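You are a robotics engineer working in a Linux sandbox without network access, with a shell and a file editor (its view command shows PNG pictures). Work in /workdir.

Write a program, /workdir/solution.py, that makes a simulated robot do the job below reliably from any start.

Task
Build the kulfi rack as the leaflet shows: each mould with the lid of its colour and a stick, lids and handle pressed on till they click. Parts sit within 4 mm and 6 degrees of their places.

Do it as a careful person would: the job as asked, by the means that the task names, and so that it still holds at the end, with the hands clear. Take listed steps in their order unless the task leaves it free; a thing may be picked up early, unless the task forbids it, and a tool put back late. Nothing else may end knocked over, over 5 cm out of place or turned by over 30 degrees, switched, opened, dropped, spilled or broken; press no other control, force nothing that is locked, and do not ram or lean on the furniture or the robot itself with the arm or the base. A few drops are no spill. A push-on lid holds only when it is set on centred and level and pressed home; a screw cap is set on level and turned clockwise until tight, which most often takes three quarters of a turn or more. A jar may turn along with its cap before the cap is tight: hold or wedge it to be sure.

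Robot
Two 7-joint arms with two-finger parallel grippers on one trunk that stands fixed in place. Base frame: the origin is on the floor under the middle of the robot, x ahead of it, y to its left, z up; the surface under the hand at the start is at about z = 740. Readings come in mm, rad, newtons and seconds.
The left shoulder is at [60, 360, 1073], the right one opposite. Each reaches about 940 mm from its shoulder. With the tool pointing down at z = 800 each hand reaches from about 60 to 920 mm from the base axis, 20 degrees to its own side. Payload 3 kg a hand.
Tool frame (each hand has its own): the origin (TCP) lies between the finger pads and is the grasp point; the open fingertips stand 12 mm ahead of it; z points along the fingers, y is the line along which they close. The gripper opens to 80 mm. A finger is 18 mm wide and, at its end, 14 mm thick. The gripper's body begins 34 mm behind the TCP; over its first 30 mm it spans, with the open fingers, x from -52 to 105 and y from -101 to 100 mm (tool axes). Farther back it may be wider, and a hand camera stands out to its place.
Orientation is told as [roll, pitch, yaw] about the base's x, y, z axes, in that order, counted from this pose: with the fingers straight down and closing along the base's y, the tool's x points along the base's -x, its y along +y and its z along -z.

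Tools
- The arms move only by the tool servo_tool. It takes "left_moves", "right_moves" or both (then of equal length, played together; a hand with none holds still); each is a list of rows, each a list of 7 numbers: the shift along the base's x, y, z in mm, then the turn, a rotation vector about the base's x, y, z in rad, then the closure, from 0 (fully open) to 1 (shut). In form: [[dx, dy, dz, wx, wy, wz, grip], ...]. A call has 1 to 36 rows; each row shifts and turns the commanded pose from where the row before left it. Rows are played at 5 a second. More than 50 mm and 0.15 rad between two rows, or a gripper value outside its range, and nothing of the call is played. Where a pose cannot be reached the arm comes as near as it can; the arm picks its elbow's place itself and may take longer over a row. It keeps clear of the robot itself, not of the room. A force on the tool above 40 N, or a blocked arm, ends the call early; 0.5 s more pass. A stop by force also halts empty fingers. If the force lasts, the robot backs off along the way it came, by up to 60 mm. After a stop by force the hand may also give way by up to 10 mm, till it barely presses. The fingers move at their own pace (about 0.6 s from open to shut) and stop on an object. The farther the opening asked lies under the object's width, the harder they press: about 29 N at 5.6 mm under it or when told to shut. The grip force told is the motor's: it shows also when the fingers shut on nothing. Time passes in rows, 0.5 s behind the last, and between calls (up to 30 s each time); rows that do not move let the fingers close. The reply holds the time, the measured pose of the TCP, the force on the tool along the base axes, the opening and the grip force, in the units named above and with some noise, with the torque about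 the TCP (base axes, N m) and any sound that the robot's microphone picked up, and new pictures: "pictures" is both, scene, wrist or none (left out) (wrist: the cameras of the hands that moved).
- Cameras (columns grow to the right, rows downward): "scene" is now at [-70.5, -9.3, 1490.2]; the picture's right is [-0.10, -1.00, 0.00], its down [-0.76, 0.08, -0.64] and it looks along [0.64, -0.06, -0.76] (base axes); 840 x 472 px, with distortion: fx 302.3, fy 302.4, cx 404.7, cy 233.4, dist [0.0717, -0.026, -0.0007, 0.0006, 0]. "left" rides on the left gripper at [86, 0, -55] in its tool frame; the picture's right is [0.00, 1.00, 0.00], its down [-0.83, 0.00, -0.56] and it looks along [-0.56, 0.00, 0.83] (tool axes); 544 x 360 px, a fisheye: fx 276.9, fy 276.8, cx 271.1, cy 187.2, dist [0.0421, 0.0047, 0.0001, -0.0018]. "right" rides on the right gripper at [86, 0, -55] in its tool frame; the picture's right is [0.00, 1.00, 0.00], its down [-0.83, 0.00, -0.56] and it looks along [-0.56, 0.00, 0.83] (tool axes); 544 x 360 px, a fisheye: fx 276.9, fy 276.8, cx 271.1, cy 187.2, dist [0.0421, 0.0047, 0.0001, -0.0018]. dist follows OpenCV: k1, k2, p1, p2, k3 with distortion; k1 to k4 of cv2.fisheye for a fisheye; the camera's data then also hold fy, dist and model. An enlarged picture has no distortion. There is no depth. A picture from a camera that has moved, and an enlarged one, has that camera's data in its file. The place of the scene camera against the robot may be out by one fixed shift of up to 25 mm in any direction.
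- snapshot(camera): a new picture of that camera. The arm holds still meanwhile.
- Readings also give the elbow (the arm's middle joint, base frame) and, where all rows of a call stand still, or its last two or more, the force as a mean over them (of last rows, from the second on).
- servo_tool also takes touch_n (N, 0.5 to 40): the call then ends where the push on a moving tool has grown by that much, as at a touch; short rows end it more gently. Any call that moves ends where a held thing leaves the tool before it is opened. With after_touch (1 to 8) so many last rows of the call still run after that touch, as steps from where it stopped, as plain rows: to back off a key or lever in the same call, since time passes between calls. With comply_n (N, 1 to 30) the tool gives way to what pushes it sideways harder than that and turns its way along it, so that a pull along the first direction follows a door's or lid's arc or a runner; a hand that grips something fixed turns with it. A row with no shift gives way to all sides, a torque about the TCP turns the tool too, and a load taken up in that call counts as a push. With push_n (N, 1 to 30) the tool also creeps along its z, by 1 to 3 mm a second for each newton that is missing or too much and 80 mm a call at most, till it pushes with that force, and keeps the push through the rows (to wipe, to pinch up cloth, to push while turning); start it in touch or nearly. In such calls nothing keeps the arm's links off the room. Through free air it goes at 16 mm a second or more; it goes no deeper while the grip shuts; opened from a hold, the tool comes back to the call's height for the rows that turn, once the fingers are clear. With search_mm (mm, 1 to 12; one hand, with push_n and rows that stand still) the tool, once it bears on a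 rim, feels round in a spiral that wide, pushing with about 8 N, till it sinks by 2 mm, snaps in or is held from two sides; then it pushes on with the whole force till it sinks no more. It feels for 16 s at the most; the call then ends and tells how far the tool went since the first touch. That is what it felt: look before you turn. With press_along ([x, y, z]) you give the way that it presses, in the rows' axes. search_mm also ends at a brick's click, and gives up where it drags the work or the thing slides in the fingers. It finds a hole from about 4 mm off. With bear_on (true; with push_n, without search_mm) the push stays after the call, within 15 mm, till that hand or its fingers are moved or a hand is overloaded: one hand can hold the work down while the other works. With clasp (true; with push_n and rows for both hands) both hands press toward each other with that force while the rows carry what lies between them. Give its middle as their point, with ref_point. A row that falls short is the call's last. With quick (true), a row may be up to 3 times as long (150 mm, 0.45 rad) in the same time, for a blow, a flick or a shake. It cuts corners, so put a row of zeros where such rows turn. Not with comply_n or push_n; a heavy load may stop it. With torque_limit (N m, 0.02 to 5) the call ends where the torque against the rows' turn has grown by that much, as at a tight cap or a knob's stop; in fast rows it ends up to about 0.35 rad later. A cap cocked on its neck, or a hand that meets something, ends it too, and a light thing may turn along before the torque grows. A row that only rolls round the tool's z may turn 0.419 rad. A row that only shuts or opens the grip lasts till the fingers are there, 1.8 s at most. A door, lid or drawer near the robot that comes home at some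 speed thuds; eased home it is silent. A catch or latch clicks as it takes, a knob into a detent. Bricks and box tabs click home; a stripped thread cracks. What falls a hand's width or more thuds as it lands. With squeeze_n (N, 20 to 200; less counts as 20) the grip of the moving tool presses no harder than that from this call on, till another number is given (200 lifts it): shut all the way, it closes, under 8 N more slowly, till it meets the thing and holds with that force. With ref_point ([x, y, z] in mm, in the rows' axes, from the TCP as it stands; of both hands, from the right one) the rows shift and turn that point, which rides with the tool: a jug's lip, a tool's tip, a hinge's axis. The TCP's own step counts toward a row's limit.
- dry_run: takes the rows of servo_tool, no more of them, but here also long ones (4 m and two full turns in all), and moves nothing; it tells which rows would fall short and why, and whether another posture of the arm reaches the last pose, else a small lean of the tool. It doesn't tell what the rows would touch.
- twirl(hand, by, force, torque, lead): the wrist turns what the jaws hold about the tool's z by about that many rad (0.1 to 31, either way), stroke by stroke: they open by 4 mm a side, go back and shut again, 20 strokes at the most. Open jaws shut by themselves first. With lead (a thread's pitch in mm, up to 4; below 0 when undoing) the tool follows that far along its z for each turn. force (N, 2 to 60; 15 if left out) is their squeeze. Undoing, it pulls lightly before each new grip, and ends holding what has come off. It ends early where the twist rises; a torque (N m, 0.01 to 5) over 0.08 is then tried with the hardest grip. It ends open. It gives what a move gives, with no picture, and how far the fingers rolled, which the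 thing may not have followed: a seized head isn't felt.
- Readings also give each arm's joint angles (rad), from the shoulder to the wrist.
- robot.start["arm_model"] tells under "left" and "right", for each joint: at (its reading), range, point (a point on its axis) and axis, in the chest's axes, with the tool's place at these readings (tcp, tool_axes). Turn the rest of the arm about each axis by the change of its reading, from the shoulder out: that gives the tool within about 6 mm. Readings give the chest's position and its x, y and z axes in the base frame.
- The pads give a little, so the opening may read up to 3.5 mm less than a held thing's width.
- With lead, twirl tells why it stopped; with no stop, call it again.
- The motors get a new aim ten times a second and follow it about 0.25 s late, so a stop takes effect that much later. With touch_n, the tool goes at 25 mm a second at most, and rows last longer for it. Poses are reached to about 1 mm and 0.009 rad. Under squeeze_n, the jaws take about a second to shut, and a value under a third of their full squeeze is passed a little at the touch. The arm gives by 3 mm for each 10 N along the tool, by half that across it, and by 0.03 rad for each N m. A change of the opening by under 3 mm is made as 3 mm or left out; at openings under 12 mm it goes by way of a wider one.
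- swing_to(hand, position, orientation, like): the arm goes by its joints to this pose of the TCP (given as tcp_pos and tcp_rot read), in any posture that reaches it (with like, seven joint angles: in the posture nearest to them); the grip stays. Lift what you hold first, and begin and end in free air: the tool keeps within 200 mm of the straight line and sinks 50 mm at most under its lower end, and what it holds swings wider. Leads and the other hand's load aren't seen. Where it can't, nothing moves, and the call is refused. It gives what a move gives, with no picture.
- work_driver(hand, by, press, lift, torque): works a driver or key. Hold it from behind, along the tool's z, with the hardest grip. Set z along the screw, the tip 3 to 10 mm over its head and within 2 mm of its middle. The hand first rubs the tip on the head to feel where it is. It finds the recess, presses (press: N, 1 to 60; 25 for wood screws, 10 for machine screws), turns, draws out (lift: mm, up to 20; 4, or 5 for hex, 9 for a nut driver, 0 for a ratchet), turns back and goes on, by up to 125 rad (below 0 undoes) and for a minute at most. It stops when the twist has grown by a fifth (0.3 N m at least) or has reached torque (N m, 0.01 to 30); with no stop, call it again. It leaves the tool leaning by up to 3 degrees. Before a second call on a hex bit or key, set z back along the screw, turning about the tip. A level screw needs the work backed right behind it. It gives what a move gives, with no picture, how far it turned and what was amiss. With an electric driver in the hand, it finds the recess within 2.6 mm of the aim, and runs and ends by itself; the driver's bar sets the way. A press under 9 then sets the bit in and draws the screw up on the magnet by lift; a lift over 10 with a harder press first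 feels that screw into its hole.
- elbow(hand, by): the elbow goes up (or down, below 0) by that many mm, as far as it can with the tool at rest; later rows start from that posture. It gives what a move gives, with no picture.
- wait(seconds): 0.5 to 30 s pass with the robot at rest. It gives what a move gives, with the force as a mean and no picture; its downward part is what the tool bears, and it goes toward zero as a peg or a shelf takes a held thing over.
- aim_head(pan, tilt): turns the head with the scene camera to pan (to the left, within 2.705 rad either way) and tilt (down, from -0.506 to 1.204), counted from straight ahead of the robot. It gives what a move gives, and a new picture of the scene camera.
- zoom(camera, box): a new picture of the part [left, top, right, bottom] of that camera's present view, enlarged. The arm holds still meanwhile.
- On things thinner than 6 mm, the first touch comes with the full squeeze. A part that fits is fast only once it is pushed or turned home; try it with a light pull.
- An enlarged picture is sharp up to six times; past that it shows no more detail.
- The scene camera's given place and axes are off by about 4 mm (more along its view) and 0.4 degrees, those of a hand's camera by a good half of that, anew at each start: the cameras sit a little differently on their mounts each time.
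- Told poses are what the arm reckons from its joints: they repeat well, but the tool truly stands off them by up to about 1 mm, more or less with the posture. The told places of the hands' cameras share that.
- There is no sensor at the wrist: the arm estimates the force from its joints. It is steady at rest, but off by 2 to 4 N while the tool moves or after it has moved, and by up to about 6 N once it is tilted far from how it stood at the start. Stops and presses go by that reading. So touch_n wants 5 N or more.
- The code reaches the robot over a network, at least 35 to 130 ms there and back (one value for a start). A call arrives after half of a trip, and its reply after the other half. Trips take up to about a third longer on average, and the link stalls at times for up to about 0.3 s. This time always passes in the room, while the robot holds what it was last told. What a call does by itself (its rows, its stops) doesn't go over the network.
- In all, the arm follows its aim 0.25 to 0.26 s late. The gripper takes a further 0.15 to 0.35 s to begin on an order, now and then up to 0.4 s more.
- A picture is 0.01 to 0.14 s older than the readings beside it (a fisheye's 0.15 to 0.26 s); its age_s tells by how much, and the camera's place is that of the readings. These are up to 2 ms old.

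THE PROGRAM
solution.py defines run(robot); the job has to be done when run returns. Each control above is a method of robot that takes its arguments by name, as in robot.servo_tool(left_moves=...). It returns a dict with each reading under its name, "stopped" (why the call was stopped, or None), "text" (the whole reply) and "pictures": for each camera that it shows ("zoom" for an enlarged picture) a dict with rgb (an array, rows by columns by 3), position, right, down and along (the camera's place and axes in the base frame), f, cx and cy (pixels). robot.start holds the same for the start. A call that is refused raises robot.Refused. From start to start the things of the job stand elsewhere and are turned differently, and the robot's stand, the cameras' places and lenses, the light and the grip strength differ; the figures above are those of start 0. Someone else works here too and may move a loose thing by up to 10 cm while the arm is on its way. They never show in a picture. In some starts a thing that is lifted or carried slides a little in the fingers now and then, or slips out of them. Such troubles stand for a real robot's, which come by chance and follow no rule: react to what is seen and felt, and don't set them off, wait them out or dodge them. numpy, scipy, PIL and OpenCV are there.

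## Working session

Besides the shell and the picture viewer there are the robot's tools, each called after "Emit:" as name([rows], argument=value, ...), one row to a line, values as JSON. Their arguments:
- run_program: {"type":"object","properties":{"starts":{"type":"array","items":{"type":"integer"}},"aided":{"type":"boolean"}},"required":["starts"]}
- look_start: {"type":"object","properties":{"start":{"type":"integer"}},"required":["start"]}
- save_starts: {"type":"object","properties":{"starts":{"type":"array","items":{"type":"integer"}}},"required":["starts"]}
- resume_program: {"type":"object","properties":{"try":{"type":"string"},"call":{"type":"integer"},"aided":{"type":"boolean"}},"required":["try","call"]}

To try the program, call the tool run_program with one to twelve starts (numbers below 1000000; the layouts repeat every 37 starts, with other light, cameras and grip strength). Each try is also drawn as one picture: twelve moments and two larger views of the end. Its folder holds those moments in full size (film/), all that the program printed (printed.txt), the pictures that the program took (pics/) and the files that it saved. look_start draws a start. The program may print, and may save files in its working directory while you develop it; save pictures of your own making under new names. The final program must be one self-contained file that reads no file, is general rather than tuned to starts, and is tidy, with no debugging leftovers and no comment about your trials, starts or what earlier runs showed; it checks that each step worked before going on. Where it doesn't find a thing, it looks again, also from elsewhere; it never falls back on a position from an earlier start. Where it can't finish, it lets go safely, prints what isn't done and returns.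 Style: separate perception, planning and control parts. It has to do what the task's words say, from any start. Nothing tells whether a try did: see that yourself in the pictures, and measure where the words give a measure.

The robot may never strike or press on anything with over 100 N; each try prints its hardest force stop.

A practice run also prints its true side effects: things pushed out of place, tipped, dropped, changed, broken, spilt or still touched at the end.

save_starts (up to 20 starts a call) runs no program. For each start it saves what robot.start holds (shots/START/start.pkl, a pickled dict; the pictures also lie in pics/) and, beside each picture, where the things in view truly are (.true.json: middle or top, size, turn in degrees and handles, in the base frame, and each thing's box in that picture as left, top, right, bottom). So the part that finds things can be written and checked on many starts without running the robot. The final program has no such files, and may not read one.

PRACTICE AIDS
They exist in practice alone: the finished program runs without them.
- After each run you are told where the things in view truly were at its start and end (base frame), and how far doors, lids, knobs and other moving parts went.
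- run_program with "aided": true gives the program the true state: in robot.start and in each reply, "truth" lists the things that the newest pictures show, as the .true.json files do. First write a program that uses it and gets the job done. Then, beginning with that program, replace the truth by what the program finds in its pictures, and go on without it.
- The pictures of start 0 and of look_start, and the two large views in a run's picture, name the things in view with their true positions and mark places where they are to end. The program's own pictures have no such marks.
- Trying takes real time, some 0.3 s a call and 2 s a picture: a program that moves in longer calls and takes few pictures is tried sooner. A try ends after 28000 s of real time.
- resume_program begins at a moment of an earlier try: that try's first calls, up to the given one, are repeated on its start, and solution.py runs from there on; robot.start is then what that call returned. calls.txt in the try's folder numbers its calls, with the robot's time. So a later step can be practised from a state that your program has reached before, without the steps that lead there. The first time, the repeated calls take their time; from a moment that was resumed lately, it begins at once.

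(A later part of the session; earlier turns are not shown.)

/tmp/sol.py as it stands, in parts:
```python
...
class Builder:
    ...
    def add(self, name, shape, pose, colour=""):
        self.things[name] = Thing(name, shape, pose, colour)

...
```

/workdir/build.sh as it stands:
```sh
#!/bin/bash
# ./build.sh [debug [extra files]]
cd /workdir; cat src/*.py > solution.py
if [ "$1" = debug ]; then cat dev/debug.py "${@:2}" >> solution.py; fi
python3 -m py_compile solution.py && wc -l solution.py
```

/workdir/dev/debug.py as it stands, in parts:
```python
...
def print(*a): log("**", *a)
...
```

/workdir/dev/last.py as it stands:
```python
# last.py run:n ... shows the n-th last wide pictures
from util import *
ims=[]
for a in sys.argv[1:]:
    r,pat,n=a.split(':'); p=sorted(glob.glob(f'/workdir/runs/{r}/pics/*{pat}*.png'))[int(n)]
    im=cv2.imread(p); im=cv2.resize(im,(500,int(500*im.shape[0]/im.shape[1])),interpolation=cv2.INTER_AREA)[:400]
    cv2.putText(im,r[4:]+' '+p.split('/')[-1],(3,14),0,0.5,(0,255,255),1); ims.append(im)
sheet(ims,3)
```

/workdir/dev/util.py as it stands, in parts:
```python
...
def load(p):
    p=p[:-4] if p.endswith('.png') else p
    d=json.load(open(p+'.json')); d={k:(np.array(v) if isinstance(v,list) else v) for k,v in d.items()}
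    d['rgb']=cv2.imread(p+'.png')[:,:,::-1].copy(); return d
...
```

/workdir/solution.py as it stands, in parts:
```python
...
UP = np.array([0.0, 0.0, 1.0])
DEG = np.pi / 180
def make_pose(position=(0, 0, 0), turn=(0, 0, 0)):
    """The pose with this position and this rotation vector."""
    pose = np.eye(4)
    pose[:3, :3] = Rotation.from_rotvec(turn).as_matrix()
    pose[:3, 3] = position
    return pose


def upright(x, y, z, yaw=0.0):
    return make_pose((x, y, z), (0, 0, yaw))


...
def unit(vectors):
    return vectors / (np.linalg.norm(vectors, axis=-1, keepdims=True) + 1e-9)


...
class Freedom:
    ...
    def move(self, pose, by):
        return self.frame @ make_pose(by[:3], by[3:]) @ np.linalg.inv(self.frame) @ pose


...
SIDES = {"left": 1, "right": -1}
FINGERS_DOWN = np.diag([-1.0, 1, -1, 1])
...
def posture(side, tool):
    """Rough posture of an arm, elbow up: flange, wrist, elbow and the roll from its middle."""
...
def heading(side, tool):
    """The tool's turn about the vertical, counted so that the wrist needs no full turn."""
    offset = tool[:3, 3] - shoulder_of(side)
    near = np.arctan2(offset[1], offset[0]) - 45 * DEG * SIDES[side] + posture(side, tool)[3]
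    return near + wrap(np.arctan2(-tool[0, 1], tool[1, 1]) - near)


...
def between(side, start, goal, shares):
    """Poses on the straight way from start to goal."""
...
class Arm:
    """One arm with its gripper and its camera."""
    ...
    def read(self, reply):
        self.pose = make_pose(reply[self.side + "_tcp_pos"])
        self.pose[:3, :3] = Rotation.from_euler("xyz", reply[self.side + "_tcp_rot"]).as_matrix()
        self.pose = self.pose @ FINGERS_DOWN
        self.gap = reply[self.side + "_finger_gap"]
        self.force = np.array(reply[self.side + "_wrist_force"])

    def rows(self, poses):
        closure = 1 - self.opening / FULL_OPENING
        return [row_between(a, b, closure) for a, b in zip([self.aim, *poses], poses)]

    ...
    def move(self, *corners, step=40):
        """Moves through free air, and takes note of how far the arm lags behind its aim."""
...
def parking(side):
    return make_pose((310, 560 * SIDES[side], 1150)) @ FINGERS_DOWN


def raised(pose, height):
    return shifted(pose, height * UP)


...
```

View /workdir/runs/018_start8/film.png

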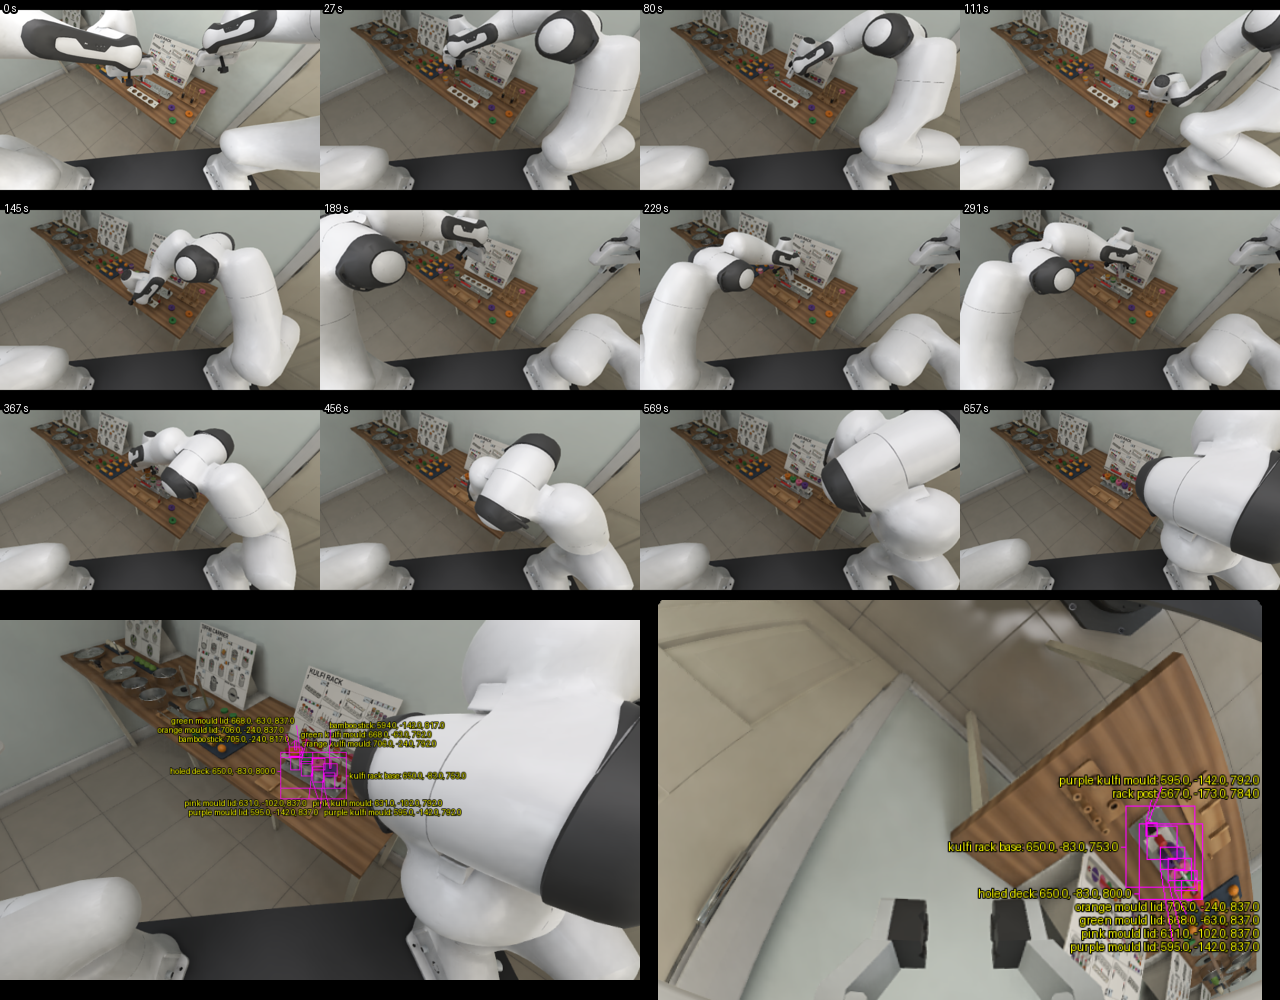

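```bash
cd /workdir; sed -n 1,110p runs/018_start8/log.txt | cut -c1-190; tail -30 runs/018_start8/log.txt | cut -c1-190; grep -H -E "FAIL|truth" runs/01[78]*/log.txt | cut -c1-260
```

```text
    6    #1 l 26  [ 310.   560.3 1150.2] [0. 0. 0.] F [ 0.3 -1.1 -0.6] gap 80.1
   10    #2 r 17  [ 309.9 -560.2 1149.9] [0. 0. 0.] F [-0.6  0.9 -0.9] gap 80.1
   10  fit0 deck q0.82 d [-0.6  0.1  0. ] lean 0.2 dyaw 0.0 ERR [-8.6  3.  11.9] tilt 0
   18    #7 r 24  [519.   -7.4 984.9] [ 0.2 -0.1 48.2] F [-2.1 -0.4  0. ] gap 80.1
   18  fit1 deck q0.89 d [-0.1  0.2 -0.2] lean 0.3 dyaw 0.0 ERR [-1.   0.2  4.8] tilt 0
   23    #10 r 14  [575.5 -20.1 959.6] [  0.2   0.  108.4] F [0.6 2.1 0.1] gap 80.1
   23  fit2 deck q0.63 d [-0.1 -0.2 -0.2] lean 0.2 dyaw -0.0 ERR [-1.1 -0.2  4.8] tilt 0
   27    #12 r 14  [608.1  16.8 975. ] [  0.2  -0.1 168.4] F [-0.1  0.9 -1.5] gap 80.1
   27  fit3 deck q0.66 d [ 0.  -0.7 -0.1] lean 0.3 dyaw 0.0 ERR [-0.9 -0.7  4.9] tilt 0
   35    #14 r 36  [510.7  36.8 964.5] [  0.   -0.2 -10.4] F [-0.2  0.2 -0.7] gap 80.1
   36    #15 r 3  [509.4  36.9 964.4] [  0.   -0.2 -11.3] F [-0.4  0.5 -0.6] gap 80.1
   36  fit4 deck q0.87 d [ 0.6  0.4 -0. ] lean 0.3 dyaw 0.0 ERR [-0.3  0.4  4.9] tilt 0
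   36 ** right camera calibrated to 0.1 mm
   36 STEP post 1
   36  plans ['r-21:13', 'r+49:15', 'r+42:15', 'r+56:18']
   64    #17 r 14  [ 525.2 -267.3  841.9] [ -0.1 -20.9 -60. ] F [-0.1 -0.4  0. ] gap 36.1
   64  fit5 post 1 q0.79 d [ 0.3  0.3 -0.1] lean 0.1 dyaw 0.0 ERR [ 0.3 -0.1  0. ] tilt 0
   65    #19 r 2  [ 525.2 -267.5  837.4] [ -0.1 -20.9 -60. ] F [ 0.2  0.6 -0.6] gap 36.1
   67    #20 r 10 {'touch_n': 10} [ 525.2 -267.2  788.2] [  0.  -20.9 -60. ] F [-0.3  1.2 -2.2] gap 36.1
   68    #21 r 2  [ 525.2 -267.2  788.1] [  0.  -20.9 -60. ] F [-0.3  1.2 -2.2] gap 36.1
   70    #22 r 3  [ 525.2 -267.2  788.1] [  0.  -20.9 -60. ] F [-0.2  1.3 -2.2] gap 17.9
   72    #23 r 8  [ 525.6 -267.8  836.1] [  0.  -20.9 -60. ] F [-0.2  1.7 -2.2] gap 17.9
   80    #24 r 36  [677.7 -63.5 875.2] [  0.4 -21.3  56.4] F [-1.7 -0.8 -1.4] gap 17.9
   85    #25 r 21  [731.5   7.2 835.2] [  0.2 -21.   97.2] F [-0.9 -1.7  0.2] gap 17.9
   85  fit6 post 1 q0.75 d [-0.6  1.4  0. ] lean 1.0 dyaw -0.0 ERR [-1.2  1.6  0.1] tilt 0
   85  fit7 base q0.60 d [ 0.5 -0.5 -0.1] lean 0.1 dyaw 0.3 ERR [-0.3 -0.2 -0. ] tilt 0
   86    #27 r 3  [731.4   5.6 811.3] [  0.  -20.1  97.3] F [ 0.2 -0.3 -2.1] gap 17.9
   87    #28 r 2  [731.4   5.7 811.6] [  0.  -20.1  97.3] F [ 0.2 -0.2 -2.1] gap 17.9
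   88    #29 r 2  [731.7   6.1 812.3] [ -0.1 -20.1  97.3] F [ 0.6  0.  -2.6] gap 17.9
   92    #30 r 14 {'touch_n': 9} [731.6   7.6 789.6] [ -0.1 -20.3  97.4] F [-1.6  3.  -1.4] gap 17.9 stopped in row 14 (right hand): TOUCH
   92 ** height -0.48395118103644563
   93    #31 r 2  [731.6   7.5 789.6] [ -0.1 -20.3  97.3] F [-1.7  2.9 -1.3] gap 17.9
   95    #32 r 3  [731.5   6.5 789.7] [ -0.1 -20.3  97.3] F [-1.9 -1.  -1.1] gap 35.9
   97    #33 r 7  [732.    6.5 844.6] [ -0.1 -20.3  97.3] F [-0.6  0.6 -1.8] gap 35.9
   97  fit8 post 1 q0.89 d [ 0.3 -0.9 -0.2] lean 0.2 dyaw 0.0 ERR [-0.7  1.1 -0.2] tilt 0
   97 ** check post 1 0.89 [ 0.   0.6 -0.2] 0.2
   97 STEP post 2
   97  plans ['r-21:7', 'r+42:12', 'r+49:13', 'l-21:14']
  106    #35 r 33  [ 474.3 -319.4  841.8] [  0.3 -20.8 -22.5] F [-0.7 -0.1 -0.6] gap 35.9
  106  fit9 post 2 q0.76 d [-0.1  0.3 -0.1] lean 0.1 dyaw 0.0 ERR [ 0.  -0.1 -0.1] tilt 0
  107    #37 r 2  [ 474.6 -318.8  836.7] [  0.3 -20.8 -22.4] F [0.  0.6 0.3] gap 35.9
  110    #38 r 10 {'touch_n': 10} [ 474.5 -318.7  788.2] [ -0.2 -20.9 -22.3] F [-1.3  2.  -1. ] gap 35.9
  110    #39 r 2  [ 474.5 -318.8  788.2] [ -0.2 -20.9 -22.3] F [-1.8  1.4 -1.3] gap 35.9
  112    #40 r 2  [ 474.5 -317.8  788.2] [ -0.2 -20.9 -22.3] F [ 0.2  0.3 -0.3] gap 35.9
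  113    #41 r 3  [ 474.5 -317.8  788.2] [ -0.2 -20.9 -22.3] F [ 0.5  0.4 -0.4] gap 17.9
  115    #42 r 8  [ 474.2 -318.4  836.4] [ -0.2 -20.9 -22.3] F [-0.9 -0.5 -1.3] gap 17.9
  122    #43 r 31  [ 567.8 -174.1  834.8] [  0.1 -20.9  52.2] F [-1.3  1.1 -1. ] gap 17.9
  122  fit10 post 2 q0.83 d [ 0.4  1.3 -0.1] lean 0.7 dyaw 0.0 ERR [-0.   0.9  0.4] tilt 0
  122  fit11 base q0.62 d [-0.   1.8 -0.3] lean 0.1 dyaw -0.5 ERR [-0.3  1.6 -0.3] tilt 0
  124    #45 r 3  [ 566.9 -172.4  812. ] [ -0.1 -20.5  52.3] F [-1.   0.  -1.9] gap 17.9
  127    #46 r 13 {'touch_n': 9} [ 567.2 -172.5  790.2] [ -0.2 -20.5  52.3] F [-1.2  0.9 -1.1] gap 17.9 stopped in row 13 (right hand): TOUCH
  127 ** height -0.20008795186845418
  128    #47 r 2  [ 567.2 -172.4  790.2] [ -0.2 -20.5  52.3] F [-0.9  1.1 -2. ] gap 17.9
  130    #48 r 3  [ 567.2 -172.4  790.2] [ -0.1 -20.5  52.3] F [-1.   1.3 -2. ] gap 35.9
  132    #49 r 7  [ 567.4 -172.8  844.4] [ -0.1 -20.5  52.3] F [-0.9  1.2 -0.4] gap 35.9
  132  fit12 post 2 q0.81 d [-0.4 -0.7 -0.3] lean 0.4 dyaw 0.0 ERR [ 0.1  1.  -0.3] tilt 0
  132 ** check post 2 0.81 [-0.2 -0.3 -0.3] 0.4
  132 STEP deck
  132  plans ['r-21:13']
  138    #51 r 27  [559.9  26.7 876.7] [ -0.1 -20.8 -44.1] F [ 0.1 -0.1 -1.5] gap 29.9
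  138  fit13 deck q0.87 d [ 0.5 -0.3 -0.1] lean 0.0 dyaw 0.0 ERR [-0.1 -0.5  0.4] tilt 0
  141    #53 r 9  [559.7  26.3 786.4] [ -0.1 -20.8 -44.1] F [ 1.3  0.2 -1.5] gap 29.9
  143    #54 r 5 {'touch_n': 10} [560.1  26.9 764. ] [ -0.1 -20.8 -44.1] F [-0.9  0.5  0.3] gap 29.9
  144    #55 r 2  [560.1  26.8 764.2] [ -0.1 -20.8 -44.1] F [-2.1  0.5  0.2] gap 29.9
  145    #56 r 3  [560.1  26.7 764.1] [ -0.1 -20.8 -44.1] F [-2.1  0.6  0.2] gap 14.3
  148    #57 r 8  [559.7  26.1 812. ] [ -0.1 -20.8 -44.1] F [-2.1  0.9 -1.1] gap 14.3
  155    #58 r 36  [609.4 -33.3 892. ] [  0.2 -21.2  56.3] F [-1.5 -0.7 -0.7] gap 14.3
  162    #59 r 31  [649.2 -81.5 851.7] [  0.  -20.9 137.6] F [-2.4  0.7 -2.6] gap 14.3
  162  fit14 deck q0.65 d [-0.5  0.6  0.3] lean 0.1 dyaw 0.0 ERR [-1.3  1.1  0.3] tilt 0
  162  fit15 post 1 q0.69 d [ 0.3 -1.3 -0.1] lean 0.0 dyaw 0.0 ERR [-0.7  0.7 -0.1] tilt 0
  162  fit16 post 2 q0.75 d [-1.6 -1.  -0.1] lean 0.0 dyaw 0.0 ERR [-1.1  0.7 -0.1] tilt 0
  164    #62 r 4  [648.7 -83.1 826.3] [  0.  -20.9 137.6] F [-0.9  2.7 -1.2] gap 14.3
  166    #63 r 2  [648.8 -83.1 826.4] [  0.  -20.9 137.6] F [-0.9  2.8 -1.1] gap 14.3
  169    #64 r 15 {'touch_n': 9} [649.6 -82.9 801.8] [ -0.1 -20.9 137.2] F [-0.6  1.1 -0.2] gap 14.3 stopped in row 15 (right hand): TOUCH
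  169 ** height -0.07965653988514987
  170    #65 r 2  [649.5 -82.9 801.8] [ -0.1 -20.9 137.2] F [-0.7  1.1 -0.5] gap 14.3
  172    #66 r 3  [649.5 -82.9 801.8] [ -0.1 -20.9 137.2] F [-0.5  1.  -0.4] gap 30.2
  175    #67 r 13  [649.  -82.9 914.5] [ -0.1 -20.9 137.2] F [-0.2  1.  -1.6] gap 30.2
  175  fit17 deck q0.78 d [ 0.2 -0.  -0.2] lean 0.1 dyaw 0.1 ERR [-0.9  0.7  0.3] tilt 0
  175 ** check deck 0.78 [ 0.6 -0.  -0.2] 0.1
  175 STEP orange mould
  175  plans ['l+0:3', 'l+7:6', 'l+14:6', 'l+21:7']
  183    #69 r 30  [ 309.5 -560.  1150.7] [0.2 0.3 0.3] F [ 0.3  1.1 -1.5] gap 30.2
  189    #70 l 27  [ 614.9  -45.7 1022.8] [  0.    0.1 -46.7] F [-1.6  1.4  0.3] gap 80.1
  189  fit18 deck q0.77 d [ 0.4  1.8 -1.2] lean 0.6 dyaw 0.3 ERR [-0.6  2.4 -0.7] tilt 0
  193    #72 l 14  [663.4 -34.6 997.9] [  -0.1   -0.1 -107.2] F [-2.7  0.7  0.5] gap 80.1
  193  fit19 deck q0.79 d [ 2.7  3.4 -1.3] lean 0.5 dyaw 0.2 ERR [ 1.7  4.1 -0.8] tilt 0
  197    #74 l 14  [ 697.8  -71.4 1012.8] [   0.    -0.2 -166.9] F [-1.9  1.7 -1. ] gap 80.1
  197  fit20 deck q0.73 d [ 4.9  1.5 -1.6] lean 0.1 dyaw 0.2 ERR [ 3.9  2.2 -1.1] tilt 0
  206    #76 l 36  [ 601.3  -93.4 1003.1] [-0.1 -0.2 12. ] F [-0.6  1.2  0.2] gap 80.1
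  207    #77 l 3  [ 599.8  -93.7 1003. ] [-0.1 -0.2 12.9] F [-0.3  1.3  0.8] gap 80.1
  207  fit21 deck q0.74 d [ 0.1 -1.1 -0.9] lean 0.3 dyaw 0.2 ERR [-0.9 -0.4 -0.4] tilt 0
  207 ** left camera calibrated to 0.3 mm
  212    #79 l 18  [712.8 150.2 873.9] [ -0.1   0.2 -63.6] F [-2.7 -1.5  0.9] gap 61.9
  212  fit22 orange mould q0.77 d [0.1 0.  0.1] lean 0.1 dyaw 0.0 ERR [0.9 1.1 0.6] tilt 0
  214    #81 l 4  [712.8 150.4 846.3] [ -0.1   0.2 -63.5] F [-1.9  1.6 -0.3] gap 61.9
  216    #82 l 7 {'touch_n': 10} [712.9 150.4 813.6] [ -0.1   0.2 -63.5] F [-1.   1.4  1.1] gap 61.9
  217    #83 l 2  [712.8 150.4 813.8] [ -0.1   0.2 -63.5] F [-1.   1.5  1.2] gap 61.9
  219    #84 l 3  [712.7 150.1 813.9] [  0.   -0.4 -63.7] F [-2.   1.2  0.2] gap 41.6
  221    #85 l 8  [712.9 150.3 862.1] [  0.   -0.4 -63.7] F [-1.1  0.4 -2.9] gap 41.6
  224    #86 l 13  [706.  -22.6 909.2] [  0.   -0.1 -75.3] F [-0.3  4.6 -1.2] gap 41.6
  224  fit23 orange mould q0.68 d [ 0.2 -0.2 -0.1] lean 0.3 dyaw -0.0 ERR [ 1.2  1.2 -0.1] tilt 1
  224  fit24 deck q0.74 d [-0.1  0.1 -0.2] lean 0.0 dyaw 0.0 ERR [1.4 1.1 0.3] tilt 0
  226    #88 l 4  [705.9 -22.2 882.9] [  0.4  -0.3 -75.3] F [-2.1  1.2  0.6] gap 41.6
  229    #89 l 11 {'touch_n': 9} [705.8 -22.2 832.2] [  0.4  -0.3 -75.3] F [-2.9 -0.8  0.5] gap 41.6
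  231    #90 l 7 {'touch_n': 9} [706.5 -22.3 823.7] [  0.4  -0.3 -75.3] F [-3.6  0.8  5.9] gap 41.6
  231 ** height -0.11007254744095007
  232    #91 l 3  [706.5 -22.4 824.6] [  0.4  -0.2 -75.3] F [-1.7 -0.4 -0.7] gap 41.6
  234    #92 l 3  [706.5 -22.4 824.7] [  0.4  -0.2 -75.3] F [-1.7 -0.1  0.3] gap 62.4
  236    #93 l 8  [706.3 -22.4 884.5] [  0.4  -0.3 -75.3] F [-2.7  1.2 -1.7] gap 62.4
  616    #285 l 21  [592.8  -6.  962.1] [  24.     6.6 -131.4] F [-2.2 -1.9  0. ] gap 36.4
  616  fit72 handle q0.62 d [ 1.6  1.6 -0.2] lean 0.2 dyaw -0.2
  618    #287 l 8  [594.9  -4.9 881. ] [  24.     6.6 -131.4] F [-2.4  0.2  1.2] gap 36.4
  620    #288 l 2  [593.7  -3.6 880.9] [  24.     6.6 -131.4] F [-1.4 -0.6  0.7] gap 36.4
  621    #289 l 6 {'touch_n': 10} [593.4  -3.6 852.3] [  24.     6.6 -131.4] F [-2.5  0.6  0.3] gap 36.4
  622    #290 l 2  [593.4  -3.6 852.4] [  24.     6.6 -131.4] F [-2.4  0.5  0.4] gap 36.4
  624    #291 l 3  [593.4  -3.5 852.3] [  23.9    6.6 -131.4] F [-2.5  0.6  0.1] gap 15.3
  626    #292 l 8  [592.8  -4.6 900.7] [  24.     6.6 -131.4] F [-2.6  0.2 -2.3] gap 15.3
  629    #293 l 12  [650.5 -81.2 951. ] [  24.3    6.6 -129.8] F [-1.5 -1.  -0.6] gap 15.3
  629  fit73 handle q0.49 d [0.4 1.2 0.1] lean 1.3 dyaw 0.4
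  631    #295 l 3  [651.5 -81.3 925.9] [  24.1    5.4 -129.8] F [-1.9 -0.4  0.5] gap 15.3
  632    #296 l 2  [651.3 -81.2 926.9] [  24.1    5.4 -129.8] F [-2.3 -0.8  0.1] gap 15.3
  633    #297 l 2  [651.2 -81.4 926. ] [  23.8    5.3 -130.2] F [-2.3 -0.3 -0.6] gap 15.3
  636    #298 l 12 {'touch_n': 9} [651.  -81.9 908.5] [  24.1    5.8 -130.1] F [-2.4  1.3  0.8] gap 15.3 stopped in row 12 (left hand): TOUCH
  636 ** height 1.8880360305431623
  638    #299 l 8 {'touch_n': 20} [650.9 -81.7 907.4] [  24.5    5.4 -130.1] F [-6.7  5.3 15.4] gap 15.3 heard: snap
  638 ** pressed 20 0.7880360305431395 heard: snap
  641    #300 l 10 {'touch_n': 28} [651.8 -82.6 904.6] [  25.3    5.2 -130.1] F [-8.3  5.8 33.4] gap 15.3
  641 ** pressed 28 -2.011963969456815 heard: snap
  642    #301 l 11 {'touch_n': 34} [651.7 -82.6 904.6] [  25.5    5.2 -130.1] F [-3.  -0.3 -0.1] gap 15.3 stopped in row 5 (left hand): the force on the tool passed its limit at 42 N (the re
  642 ** pressed 34 -2.011963969456815 heard: snap
  642 ** heard heard: snap
  643    #302 l 2  [651.8 -82.6 904.6] [  25.5    5.2 -130.2] F [-5.5  1.8  1.3] gap 15.3
  646    #303 l 3  [651.8 -82.6 904.6] [  25.5    5.2 -130.2] F [-2.1  0.4  0.1] gap 36.4
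  649    #304 l 13  [ 653.   -82.2 1013.9] [  25.5    5.2 -130.1] F [-0.5  0.9 -1.8] gap 36.4
  649  fit74 handle q0.62 d [-2.9  2.7  0.2] lean 0.3 dyaw 0.3
  649 ** check handle 0.62 [-0.4 -0.5  0.2] 0.3
  656    #306 l 29  [ 311.3  559.2 1149.5] [ 0.  -0.2 -0.1] F [-0.5 -0.2 -1.4] gap 36.4
  657    #307 r 2  [ 309.5 -559.6 1150.1] [ 0.2 -0.4  0. ] F [ 1.9  0.6 -1.6] gap 21.6
  657 ** failed: []
runs/017_start0/log.txt:  728 ** FAIL handle the handle does not go in
runs/017_start0/log.txt:  732 truth []
runs/017_start2/log.txt:  331 ** FAIL purple mould the left arm was stopped: stopped in row 7 (left hand): the held thing left the tool; the commanded pose is now the measured one
runs/017_start2/log.txt:  334 truth [('purple kulfi mould', [853.0, 155.0, 758.0], 85)]
runs/017_start3/log.txt:  371 ** FAIL orange lid the right arm falls short of its goal
runs/017_start3/log.txt:  374 truth []
runs/017_start4/log.txt:  135 ** FAIL deck no way to bring the deck to its place
runs/017_start4/log.txt:  139 truth []
runs/018_start10/log.txt:  637 ** FAIL handle the right arm was stopped: stopped in row 5 (right hand): the held thing left the tool; the commanded pose is now the measured one
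runs/018_start10/log.txt:  640 truth []
runs/018_start15/log.txt:  579 ** FAIL stick 4 the fingers closed to 0 mm, not on the stick 4
runs/018_start15/log.txt:  583 truth []
runs/018_start17/log.txt:   84 ** FAIL post 1 the post 1 is not where it was
runs/018_start17/log.txt:   86 truth [('rack post', [637.0, -99.0, 752.0], 102)]
runs/018_start18/log.txt:  222 ** FAIL orange mould the left arm was stopped: stopped in row 6 (left hand): the held thing left the tool; the commanded pose is now the measured one
runs/018_start18/log.txt:  226 truth []
runs/018_start19/log.txt:  431 ** FAIL pink lid the fingers met something on the way to the pink lid
runs/018_start19/log.txt:  434 truth []
runs/018_start6/log.txt:  366 ** FAIL orange lid the right arm falls short of its goal
runs/018_start6/log.txt:  369 truth []
runs/018_start6/log.txt:  380 ** FAIL green lid the right arm falls short of its goal
runs/018_start6/log.txt:  382 truth []
runs/018_start6/log.txt:  393 ** FAIL pink lid the right arm falls short of its goal
runs/018_start6/log.txt:  396 truth []
runs/018_start6/log.txt:  404 ** FAIL purple lid the right arm falls short of its goal
runs/018_start6/log.txt:  406 truth [('bamboo stick', [631.0, -315.0, 812.0], 22), ('bamboo stick', [621.0, -351.0, 812.0], 22), ('bamboo stick', [612.0, -385.0, 812.0], 22), ('bamboo stick', [603.0, -419.0, 812.0], 22)]
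runs/018_start6/log.txt:  430 ** FAIL handle the left arm was stopped: stopped in row 8 (left hand): the held thing left the tool; the commanded pose is now the measured one
runs/018_start6/log.txt:  434 truth [('bamboo stick', [629.0, -316.0, 812.0], 19), ('bamboo stick', [619.0, -352.0, 812.0], 19), ('bamboo stick', [610.0, -385.0, 812.0], 19), ('bamboo stick', [600.0, -420.0, 812.0], 19)]
runs/018_start6/log.txt:  436 truth [('bamboo stick', [628.0, -316.0, 812.0], 17), ('bamboo stick', [618.0, -352.0, 812.0], 17), ('bamboo stick', [608.0, -385.0, 812.0], 17), ('bamboo stick', [599.0, -420.0, 812.0], 17)]
runs/018_start7/log.txt:  361 ** FAIL orange lid the right arm falls short of its goal
runs/018_start7/log.txt:  364 truth []
runs/018_start7/log.txt:  381 ** FAIL green lid the green lid is not where it was
runs/018_start7/log.txt:  384 truth []
runs/018_start7/log.txt:  399 ** FAIL pink lid the pink mould is not where it was
runs/018_start7/log.txt:  402 truth []
runs/018_start7/log.txt:  409 ** FAIL purple lid the right arm falls short of its goal
runs/018_start7/log.txt:  411 truth []
runs/018_start7/log.txt:  412 ** FAIL handle the post 1 is not where it was
runs/018_start7/log.txt:  415 truth []
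```

```bash
cd /workdir; python3 - <<'E'
import pickle,json,glob,numpy as np
for r in sorted(glob.glob('runs/01[678]*')):
    s=int(r.split('start')[1]); 
    T=[]
    for c in('scene','left','right'):
        U=json.load(open(f'shots/{s%37}/pics/000_{c}.true.json')); U=U['things'] if isinstance(U,dict) else U
        T+=U
    seen=set(); out=[]
    try: F=pickle.load(open(r+'/fits.pkl','rb'))
    except: continue
    for f in F:
        t=f.get('truth')
        if t is None or f['name'] in seen: continue
        seen.add(f['name'])
        c=[np.linalg.norm(np.subtract(u['centre'],t['centre'])) for u in T if u['name']==t['name']]
        if c and min(c)>3: out.append((f['name'],round(min(c))))
    print(r,out)
AM=pickle.load(open('shots/2/start.pkl','rb'))['arm_model']
np.set_printoptions(precision=3,suppress=True)
for k,v in AM['right'].items(): print(k,np.array(v))
print(AM['left']['range'],AM['left']['at'],AM['left']['tool_axes'])
E
cd dev; python3 last.py 017_start2:left:-3 018_start10:right:-2 018_start10:right:-1 018_start17:right:-1 018_start6:left:-1 018_start18:left:1; ls ../runs/017_start2/pics | grep -v zoom | grep png;  ls ../runs/018_start10/pics | grep -v zoom| grep png;  ls ../runs/018_start6/pics | grep -v zoom| grep png
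```

```text
runs/016_start5 []
runs/017_start0 [('stick 1', 4), ('stick 2', 3)]
runs/017_start2 []
runs/017_start3 []
runs/017_start4 []
runs/018_start10 []
runs/018_start13 []
runs/018_start15 []
runs/018_start16 []
runs/018_start17 []
runs/018_start18 []
runs/018_start19 []
runs/018_start20 []
runs/018_start6 []
runs/018_start7 []
runs/018_start8 []
runs/018_start9 []
at [ 0.237 -0.147  0.1    2.456  0.02   0.833  0.323]
range [[-2.862  2.862]
 [-1.728  1.728]
 [-2.862  2.862]
 [ 0.105  3.037]
 [-2.862  2.862]
 [-0.576  3.124]
 [-3.648  2.077]]
point [[  60.  -360.     0. ]
 [  60.  -360.     0. ]
 [  14.9 -370.9  312.6]
 [  91.9 -343.8  324.6]
 [ 413.4 -234.6  127.3]
 [ 413.4 -234.6  127.3]
 [ 496.9 -206.8   20.3]]
axis [[ 0.     0.     1.   ]
 [-0.235  0.972  0.   ]
 [-0.143 -0.035  0.989]
 [-0.33   0.944 -0.015]
 [ 0.702  0.234 -0.673]
 [-0.317  0.949  0.   ]
 [-0.     0.    -1.   ]]
slides [False False False False False False False]
tcp [ 496.9 -206.7  -79.7]
tool_axes [[-1.  0.  0.]
 [ 0.  1.  0.]
 [-0.  0. -1.]]
[[-2.86234, 2.86234], [-1.72788, 1.72788], [-2.86234, 2.86234], [0.10472, 3.03687], [-2.86234, 2.86234], [-0.57596, 3.12414], [-3.64774, 2.07694]] [0.09599, 0.05864, -0.02618, 2.14379, 0.00314, 0.93724, 0.06912] [[-1.0, -0.0011, -0.0017], [-0.0011, 1.0, -0.0012], [0.0017, -0.0012, -1.0]]
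000_left.png
000_right.png
000_scene.png
004_scene.png
010_left.png
170_left.png
173_left.png
316_scene.png
000_left.png
000_right.png
000_scene.png
004_scene.png
010_right.png
335_right.png
338_right.png
341_scene.png
000_left.png
000_right.png
000_scene.png
004_scene.png
010_right.png
186_right.png
189_right.png
196_right.png
199_right.png
205_right.png
209_right.png
215_right.png
218_right.png
232_left.png
235_left.png
236_right.png
239_right.png
243_scene.png
```

```bash
cd /workdir/dev; python3 last.py 017_start2:173_left:0 017_start2:170_left:0 018_start10:338_right:0 018_start10:335_right:0 018_start6:235_left:0 018_start17:right:-1; cp /tmp/m.png /tmp/m1.png; for r in 017_start2 018_start10 018_start18 018_start6; do grep -B4 -A1 "left the tool" ../runs/$r/log.txt | head -5 | cut -c1-170; done; tail -3 ../runs/018_start17/log.txt | cut -c1-200; sed -n 15,32p ../runs/018_start17/log.txt | cut -c1-220
```

```text
  324    #136 l 6 {'touch_n': 10} [871.1 202.9 819.2] [ -0.1  27.9 176.7] F [-3.  -1.5  2. ] gap 61.6 stops so far: 1
  326    #137 l 2  [871.1 202.9 819.4] [ -0.1  27.9 176.7] F [-2.9 -1.2  1.9] gap 61.6 stops so far: 1
  327    #138 l 3  [871.2 202.8 819.2] [ -0.1  27.9 176.7] F [-3.1 -0.9  1.8] gap 41.3 stops so far: 1
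  329    #139 l 8  [871.1 203.  866.7] [ -0.1  28.  176.7] F [-2.6 -0.1 -1.5] gap 41.3 stops so far: 1
  331    #140 l 31  [869.3 201.1 947.2] [ -0.1  27.9 177.2] F [-1.7 -0.5  1.1] gap 0.0 heard: thud stops so far: 1 stopped in row 7 (left hand): the held thing left the t
  631    #291 r 8  [557.8 -28.  880.5] [-24.8 -13.1  54.6] F [0.5 2.2 0.6] gap 36.2
  633    #292 r 6 {'touch_n': 10} [557.6 -28.  852.4] [-24.8 -13.1  54.6] F [0.6 2.4 0. ] gap 36.2
  634    #293 r 2  [557.5 -28.  852.5] [-24.8 -13.1  54.6] F [0.6 2.4 0. ] gap 36.2
  635    #294 r 3  [557.6 -28.1 852.6] [-24.3 -12.9  54.5] F [0.6 2.2 0. ] gap 15.4
  637    #295 r 8  [557.4 -28.1 890.4] [-24.3 -13.   54.5] F [-1.2  1.8 -0.9] gap 0.0 stopped in row 5 (right hand): the held thing left the tool
  216    #83 l 4  [711.5 270.3 846.1] [ -0.2  -0.1 -55.6] F [ 0.6 -0.4 -1.3] gap 62.2
  218    #84 l 7 {'touch_n': 10} [711.6 270.  814.2] [ -0.2  -0.1 -55.6] F [ 0.  -0.1  0. ] gap 62.2
  219    #85 l 2  [711.5 270.1 814. ] [ -0.3  -0.1 -55.6] F [-0.1  0.  -0.1] gap 62.2
  221    #86 l 3  [711.5 270.3 814. ] [  0.    0.2 -55.6] F [ 1.3 -0.3 -0.4] gap 42.0
  222    #87 l 8  [711.9 270.4 856.9] [  0.1   0.1 -55.6] F [ 0.4 -1.3 -0.4] gap 31.9 stopped in row 6 (left hand): the held thing left the tool
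  424    #193 l 8  [539.2  26.7 880.5] [  24.2    6.6 -127.9] F [ 1.2 -2.1  2.6] gap 36.3
  426    #194 l 6 {'touch_n': 10} [539.   26.6 852.2] [  24.2    6.6 -127.9] F [-0.4 -1.7  2.5] gap 36.3
  427    #195 l 2  [538.8  26.5 852.2] [  24.2    6.6 -127.9] F [-0.2 -1.9  1.8] gap 36.3
  428    #196 l 3  [538.7  26.5 852.4] [  24.2    6.6 -127.9] F [-0.3 -1.4  2.1] gap 15.2
  430    #197 l 8  [539.2  25.9 900.7] [  24.2    6.6 -127.9] F [ 0.3 -1.8  1.4] gap 0.0 stopped in row 8 (left hand): the held thing left the tool
  123    #48 l 2  [ 309.3  559.8 1149.8] [0. 0. 0.] F [ 0.8  1.3 -0.9] gap 80.1
  130    #49 r 28  [ 309.7 -560.7 1149.9] [-0.1  0.4 -0.1] F [-0.5 -0.8  0.1] gap 36.0
  130 ** failed: ['deck', 'green lid', 'green mould', 'handle', 'orange lid', 'orange mould', 'pink lid', 'pink mould', 'post 1', 'purple lid', 'purple mould', 'stick 1', 'stick 2', 'stick 3', 'stick 
   36  plans ['r+49:16', 'r+42:17', 'r+56:20', 'r-21:21']
   65    #17 r 32  [ 515.6 -196.7  842.2] [  0.2  49.  132. ] F [ 2.3 -1.1  0.3] gap 36.0
   65  fit5 post 1 q0.87 d [ 0.7  0.3 -0. ] lean 0.1 dyaw 0.0 ERR [ 1.6 -0.7 -0. ] tilt 0
   66    #19 r 2  [ 516.6 -196.6  837.1] [  0.2  49.  131.9] F [ 2.2 -1.4 -1.9] gap 36.0
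   69    #20 r 10 {'touch_n': 10} [ 517.1 -196.8  787.6] [  0.2  49.  132. ] F [ 1.  -0.7  0. ] gap 36.0
   70    #21 r 2  [ 517.2 -196.8  787.7] [  0.2  49.  132. ] F [ 1.  -0.7 -0.1] gap 36.0
   72    #22 r 3  [ 517.1 -196.8  787.7] [  0.2  49.  132. ] F [ 1.3 -0.5  0.1] gap 18.0
   74    #23 r 8  [ 516.6 -196.6  835.3] [  0.2  49.  132. ] F [-0.6 -2.3 -1.2] gap 18.0
   82    #24 r 36  [600.4 -81.6 915. ] [-0.2 49.  41.8] F [ 0.5 -0.8 -2.1] gap 18.0
   83    #25 r 36  [608.7 -70.7 915. ] [-0.1 48.8 32.3] F [-0.3  1.1 -1.3] gap 18.0 right hand out of reach, approached as far as the arm can: row 3 (row 3: the arm is stretched; short by 9.0 mm and 0.087 rad)
   84    #26 r 11  [607.8 -69.6 915. ] [-0.1 48.7 31.3] F [-0.1 -1.  -2.7] gap 18.0 right hand out of reach, approached as far as the arm can: row 2 (row 2: the arm is stretched; short by 3.0 mm and 0.017 rad)
   84  fit6 post 1 q0.00 d [0. 0. 0.] lean 0.4 dyaw 0.0 ERR [ 0.2 -1.4  0.3] tilt 0
   84 ** FAIL post 1 the post 1 is not where it was
   85    #29 r 3  [607.8 -69.7 915. ] [-0.1 48.7 31.3] F [-0.2 -0.8 -2.3] gap 60.0 heard: thud
   86    #30 r 4  [605.8 -71.  960.1] [-0.1 48.4 31.3] F [ 0.6 -0.2 -3.3] gap 60.0 right hand out of reach, approached as far as the arm can: row 3 (row 3: the arm is stretched; short by 15.0 mm and 0.0 rad)
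   86 truth [('rack post', [637.0, -99.0, 752.0], 102)]
   86 STEP post 2
   86  plans ['r-21:15', 'l-28:20']
```

View /tmp/m1.png

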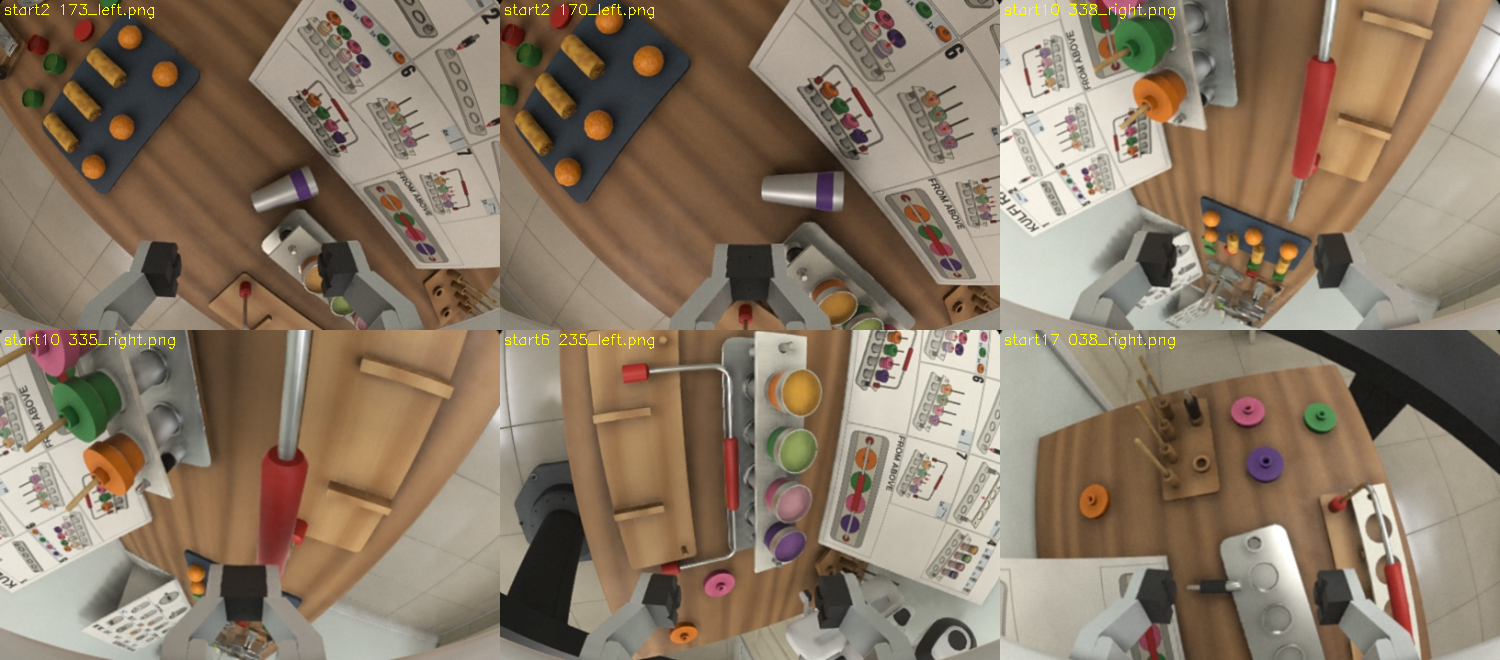

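```bash
cd /workdir; cp -r src /workdir/dev/src_v1; cat > dev/x_post.py <<'E'
def run(robot):
    np.set_printoptions(precision=0, suppress=True, linewidth=200)
    arms = {s: Arm(robot, s) for s in SIDES}
    def show(tag, arm, reply=None):
        reply = reply or robot.wait(seconds=0.5); s = arm.side; arm.read(reply)
        extra = [l[:160] for l in reply["text"].split("\n") if not l.startswith(("left_", "right_", "time_s", "chest", "head pan", "pictures", "left joints", "right joints"))]
        print("%4.0f" % reply["time_s"], tag, s[0], np.degrees(reply[s + "_joint angles"]), "miss %.1f" % np.linalg.norm((arm.pose - arm.aim)[:3, 3]), "elbow off", np.array(reply[s + "_elbow"]) - posture(s, arm.pose)[2], *extra)
    for a in arms.values(): a.move(raised(a.aim, 1150 - a.aim[2, 3]), parking(a.side)); show("park", a)
    a = arms["right"]
    for i, (x, y, z, yaw) in enumerate([(560, 0, 950, 48), (600, 0, 950, 168), (510, 30, 950, -11), (500, -300, 950, -60), (340, -200, 880, 60)]):
        a.move(upright(x, y, z, yaw * DEG) @ FINGERS_DOWN); show("go%d" % i, a)
        if i in (1, 3, 4): show("elbow", a, robot.elbow(hand="right", by=400))
    a.move(raised(a.aim, 100), parking("right")); show("park", a)
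    like = np.radians([-38, -25, 0, 135, 0, 70, -38])
    p = parking("right")
    try: show("swing", a, robot.swing_to(hand="right", position=list(p[:3, 3]), orientation=[0, 0, 0], like=list(like)))
    except robot.Refused as e: print("refused", e)
    for side in SIDES:
        a = arms[side]
        for d in (-45, 0):
            for sgn in (1, -1):
                z = np.array([np.cos(d * DEG), np.sin(d * DEG), -0.1]); z /= np.linalg.norm(z); x = sgn * unit(np.cross(UP, z))
                T = make_pose((650, -80, 950)); T[:3, :3] = np.c_[x, np.cross(z, x), z]
                mid = upright(600, 0, 950, heading(side, T)) @ FINGERS_DOWN
                poses = between(side, a.aim, mid, np.linspace(0, 1, 6)[1:]) + between(side, mid, T, np.linspace(0, 1, 11)[1:])
                t = robot.dry_run(**{side + "_moves": a.rows(poses)})["text"]
                print(side, d, sgn, "roll %.0f" % (posture(side, T)[3] / DEG), t[:330].replace("\n", " | "))
E
./build.sh; cat dev/x_post.py >> solution.py
```

```text
1359 solution.py
```

Emit:
run_program(starts=[8])

```text
start 8: the program ran to its end; ended at 61 s after 29 calls; force stops 0; side effects: none; picture: runs/019_start8/film.png
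truly, at the start (base frame, mm): kulfi rack base middle [650.0, -83.0, 753.0], turned -132.0 degrees; rack post middle [525.0, -267.0, 782.0], turned -135.0 degrees; rack post middle [474.0, -317.0, 782.0], turned -135.0 degrees; holed deck middle [560.0, 27.0, 762.0], turned -134.0 degrees; orange kulfi mould middle [712.0, 149.0, 782.0], turned -174.0 degrees; bamboo stick middle [566.0, -282.0, 810.0], turned -135.0 degrees; green kulfi mould middle [765.0, 60.0, 782.0], turned -44.0 degrees; bamboo stick middle [541.0, -308.0, 810.0], turned -135.0 degrees; pink kulfi mould middle [810.0, 196.0, 782.0], turned -61.0 degrees; bamboo stick middle [515.0, -333.0, 810.0], turned -135.0 degrees; purple kulfi mould middle [864.0, 107.0, 782.0], turned -69.0 degrees; bamboo stick middle [490.0, -359.0, 810.0], turned -135.0 degrees; orange mould lid middle [391.0, -282.0, 749.0], turned -105.0 degrees; green mould lid middle [350.0, -164.0, 749.0], turned -33.0 degrees; pink mould lid middle [586.0, -436.0, 749.0], turned -73.0 degrees; purple mould lid middle [452.0, -175.0, 749.0], turned 175.0 degrees
truly, at the end (base frame, mm): kulfi rack base middle [650.0, -83.0, 753.0], turned -132.0 degrees; rack post middle [525.0, -267.0, 782.0], turned -135.0 degrees; rack post middle [474.0, -317.0, 782.0], turned -135.0 degrees; holed deck middle [560.0, 27.0, 762.0], turned -134.0 degrees; orange kulfi mould middle [712.0, 149.0, 782.0], turned -174.0 degrees; bamboo stick middle [566.0, -282.0, 810.0], turned -135.0 degrees; green kulfi mould middle [765.0, 60.0, 782.0], turned -44.0 degrees; bamboo stick middle [541.0, -308.0, 810.0], turned -135.0 degrees; pink kulfi mould middle [810.0, 196.0, 782.0], turned -61.0 degrees; bamboo stick middle [515.0, -333.0, 810.0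], turned -135.0 degrees; purple kulfi mould middle [864.0, 107.0, 782.0], turned -69.0 degrees; bamboo stick middle [490.0, -359.0, 810.0], turned -135.0 degrees; orange mould lid middle [391.0, -282.0, 749.0], turned -105.0 degrees; green mould lid middle [350.0, -164.0, 749.0], turned -33.0 degrees; pink mould lid middle [586.0, -436.0, 749.0], turned -73.0 degrees; purple mould lid middle [452.0, -175.0, 749.0], turned 175.0 degrees
   7 park l [  5. -54. -32. 145. -25.  85. -13.] miss 0.3 elbow off [-83. 162. -41.]
  12 park r [-15. -47. -18. 146. -13.  80. -25.] miss 0.2 elbow off [-51. -79. -10.]
  19 go0 r [ 21.  20.  16. 111.  -7.  50.  -8.] miss 0.5 elbow off [ 14. -20.  -1.]
  26 go1 r [   5.   28.   33.  103.  -19.   54. -123.] miss 0.2 elbow off [ 35. -52.  -8.]
  28 elbow r [  16.   26.   19.  103.  -11.   53. -128.] miss 0.7 elbow off [ 21. -30.  -2.] right hand out of reach, approached as far as the arm can: row 1
  38 go2 r [ 42.  16.  -1. 116.   0.  48.  52.] miss 0.2 elbow off [-1.  0.  1.]
  43 go3 r [ 23.  -7. -16. 147.  -3.  40.  70.] miss 0.5 elbow off [  1. -11.  -1.]
  44 elbow r [ 23.  -7. -16. 147.  -3.  40.  70.] miss 0.5 elbow off [  1. -11.  -1.] right hand out of reach, approached as far as the arm can: row 1
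  51 go4 r [ 48. -16. -22. 170. -14.  26. -21.] miss 0.7 elbow off [ 17. -29.  -1.]
  52 elbow r [ 48. -16. -22. 170. -14.  26. -21.] miss 0.7 elbow off [ 17. -29.  -1.] right hand out of reach, approached as far as the arm can: row 1
  58 park r [  6. -54. -32. 145. -25.  85. -12.] miss 0.4 elbow off [ -83. -165.  -42.]
  60 swing r [-39. -44.  -0. 146.   0.  78. -39.] miss 0.5 elbow off [ 1. -1. -0.]
left -45 1 roll 148 left hand would fall short: row 10, 11, 12, 13, 14, 15 (row 10: the arm is stretched; short by 8.0 mm and 0.436 rad; another posture of the arm reaches the last pose)
left -45 -1 roll -32 left hand would fall short: row 15 (row 15: joint 5 at its end (1 is at the shoulder); short by 5.0 mm and 0.087 rad; another posture of the arm reaches the last pose)
left 0 1 roll 93 every row is in reach
left 0 -1 roll -87 left hand would fall short: row 10, 11, 12, 13, 14, 15 (row 10: the arm is stretched; short by 3.0 mm and 0.157 rad; another posture of the arm reaches the last pose)
right -45 1 roll 95 every row is in reach
right -45 -1 roll -85 every row is in reach
right 0 1 roll 73 right hand would fall short: row 11, 12, 13, 14, 15 (row 11: the arm is stretched; short by 8.0 mm and 0.541 rad; another posture of the arm reaches the last pose)
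right 0 -1 roll -107 every row is in reach
```

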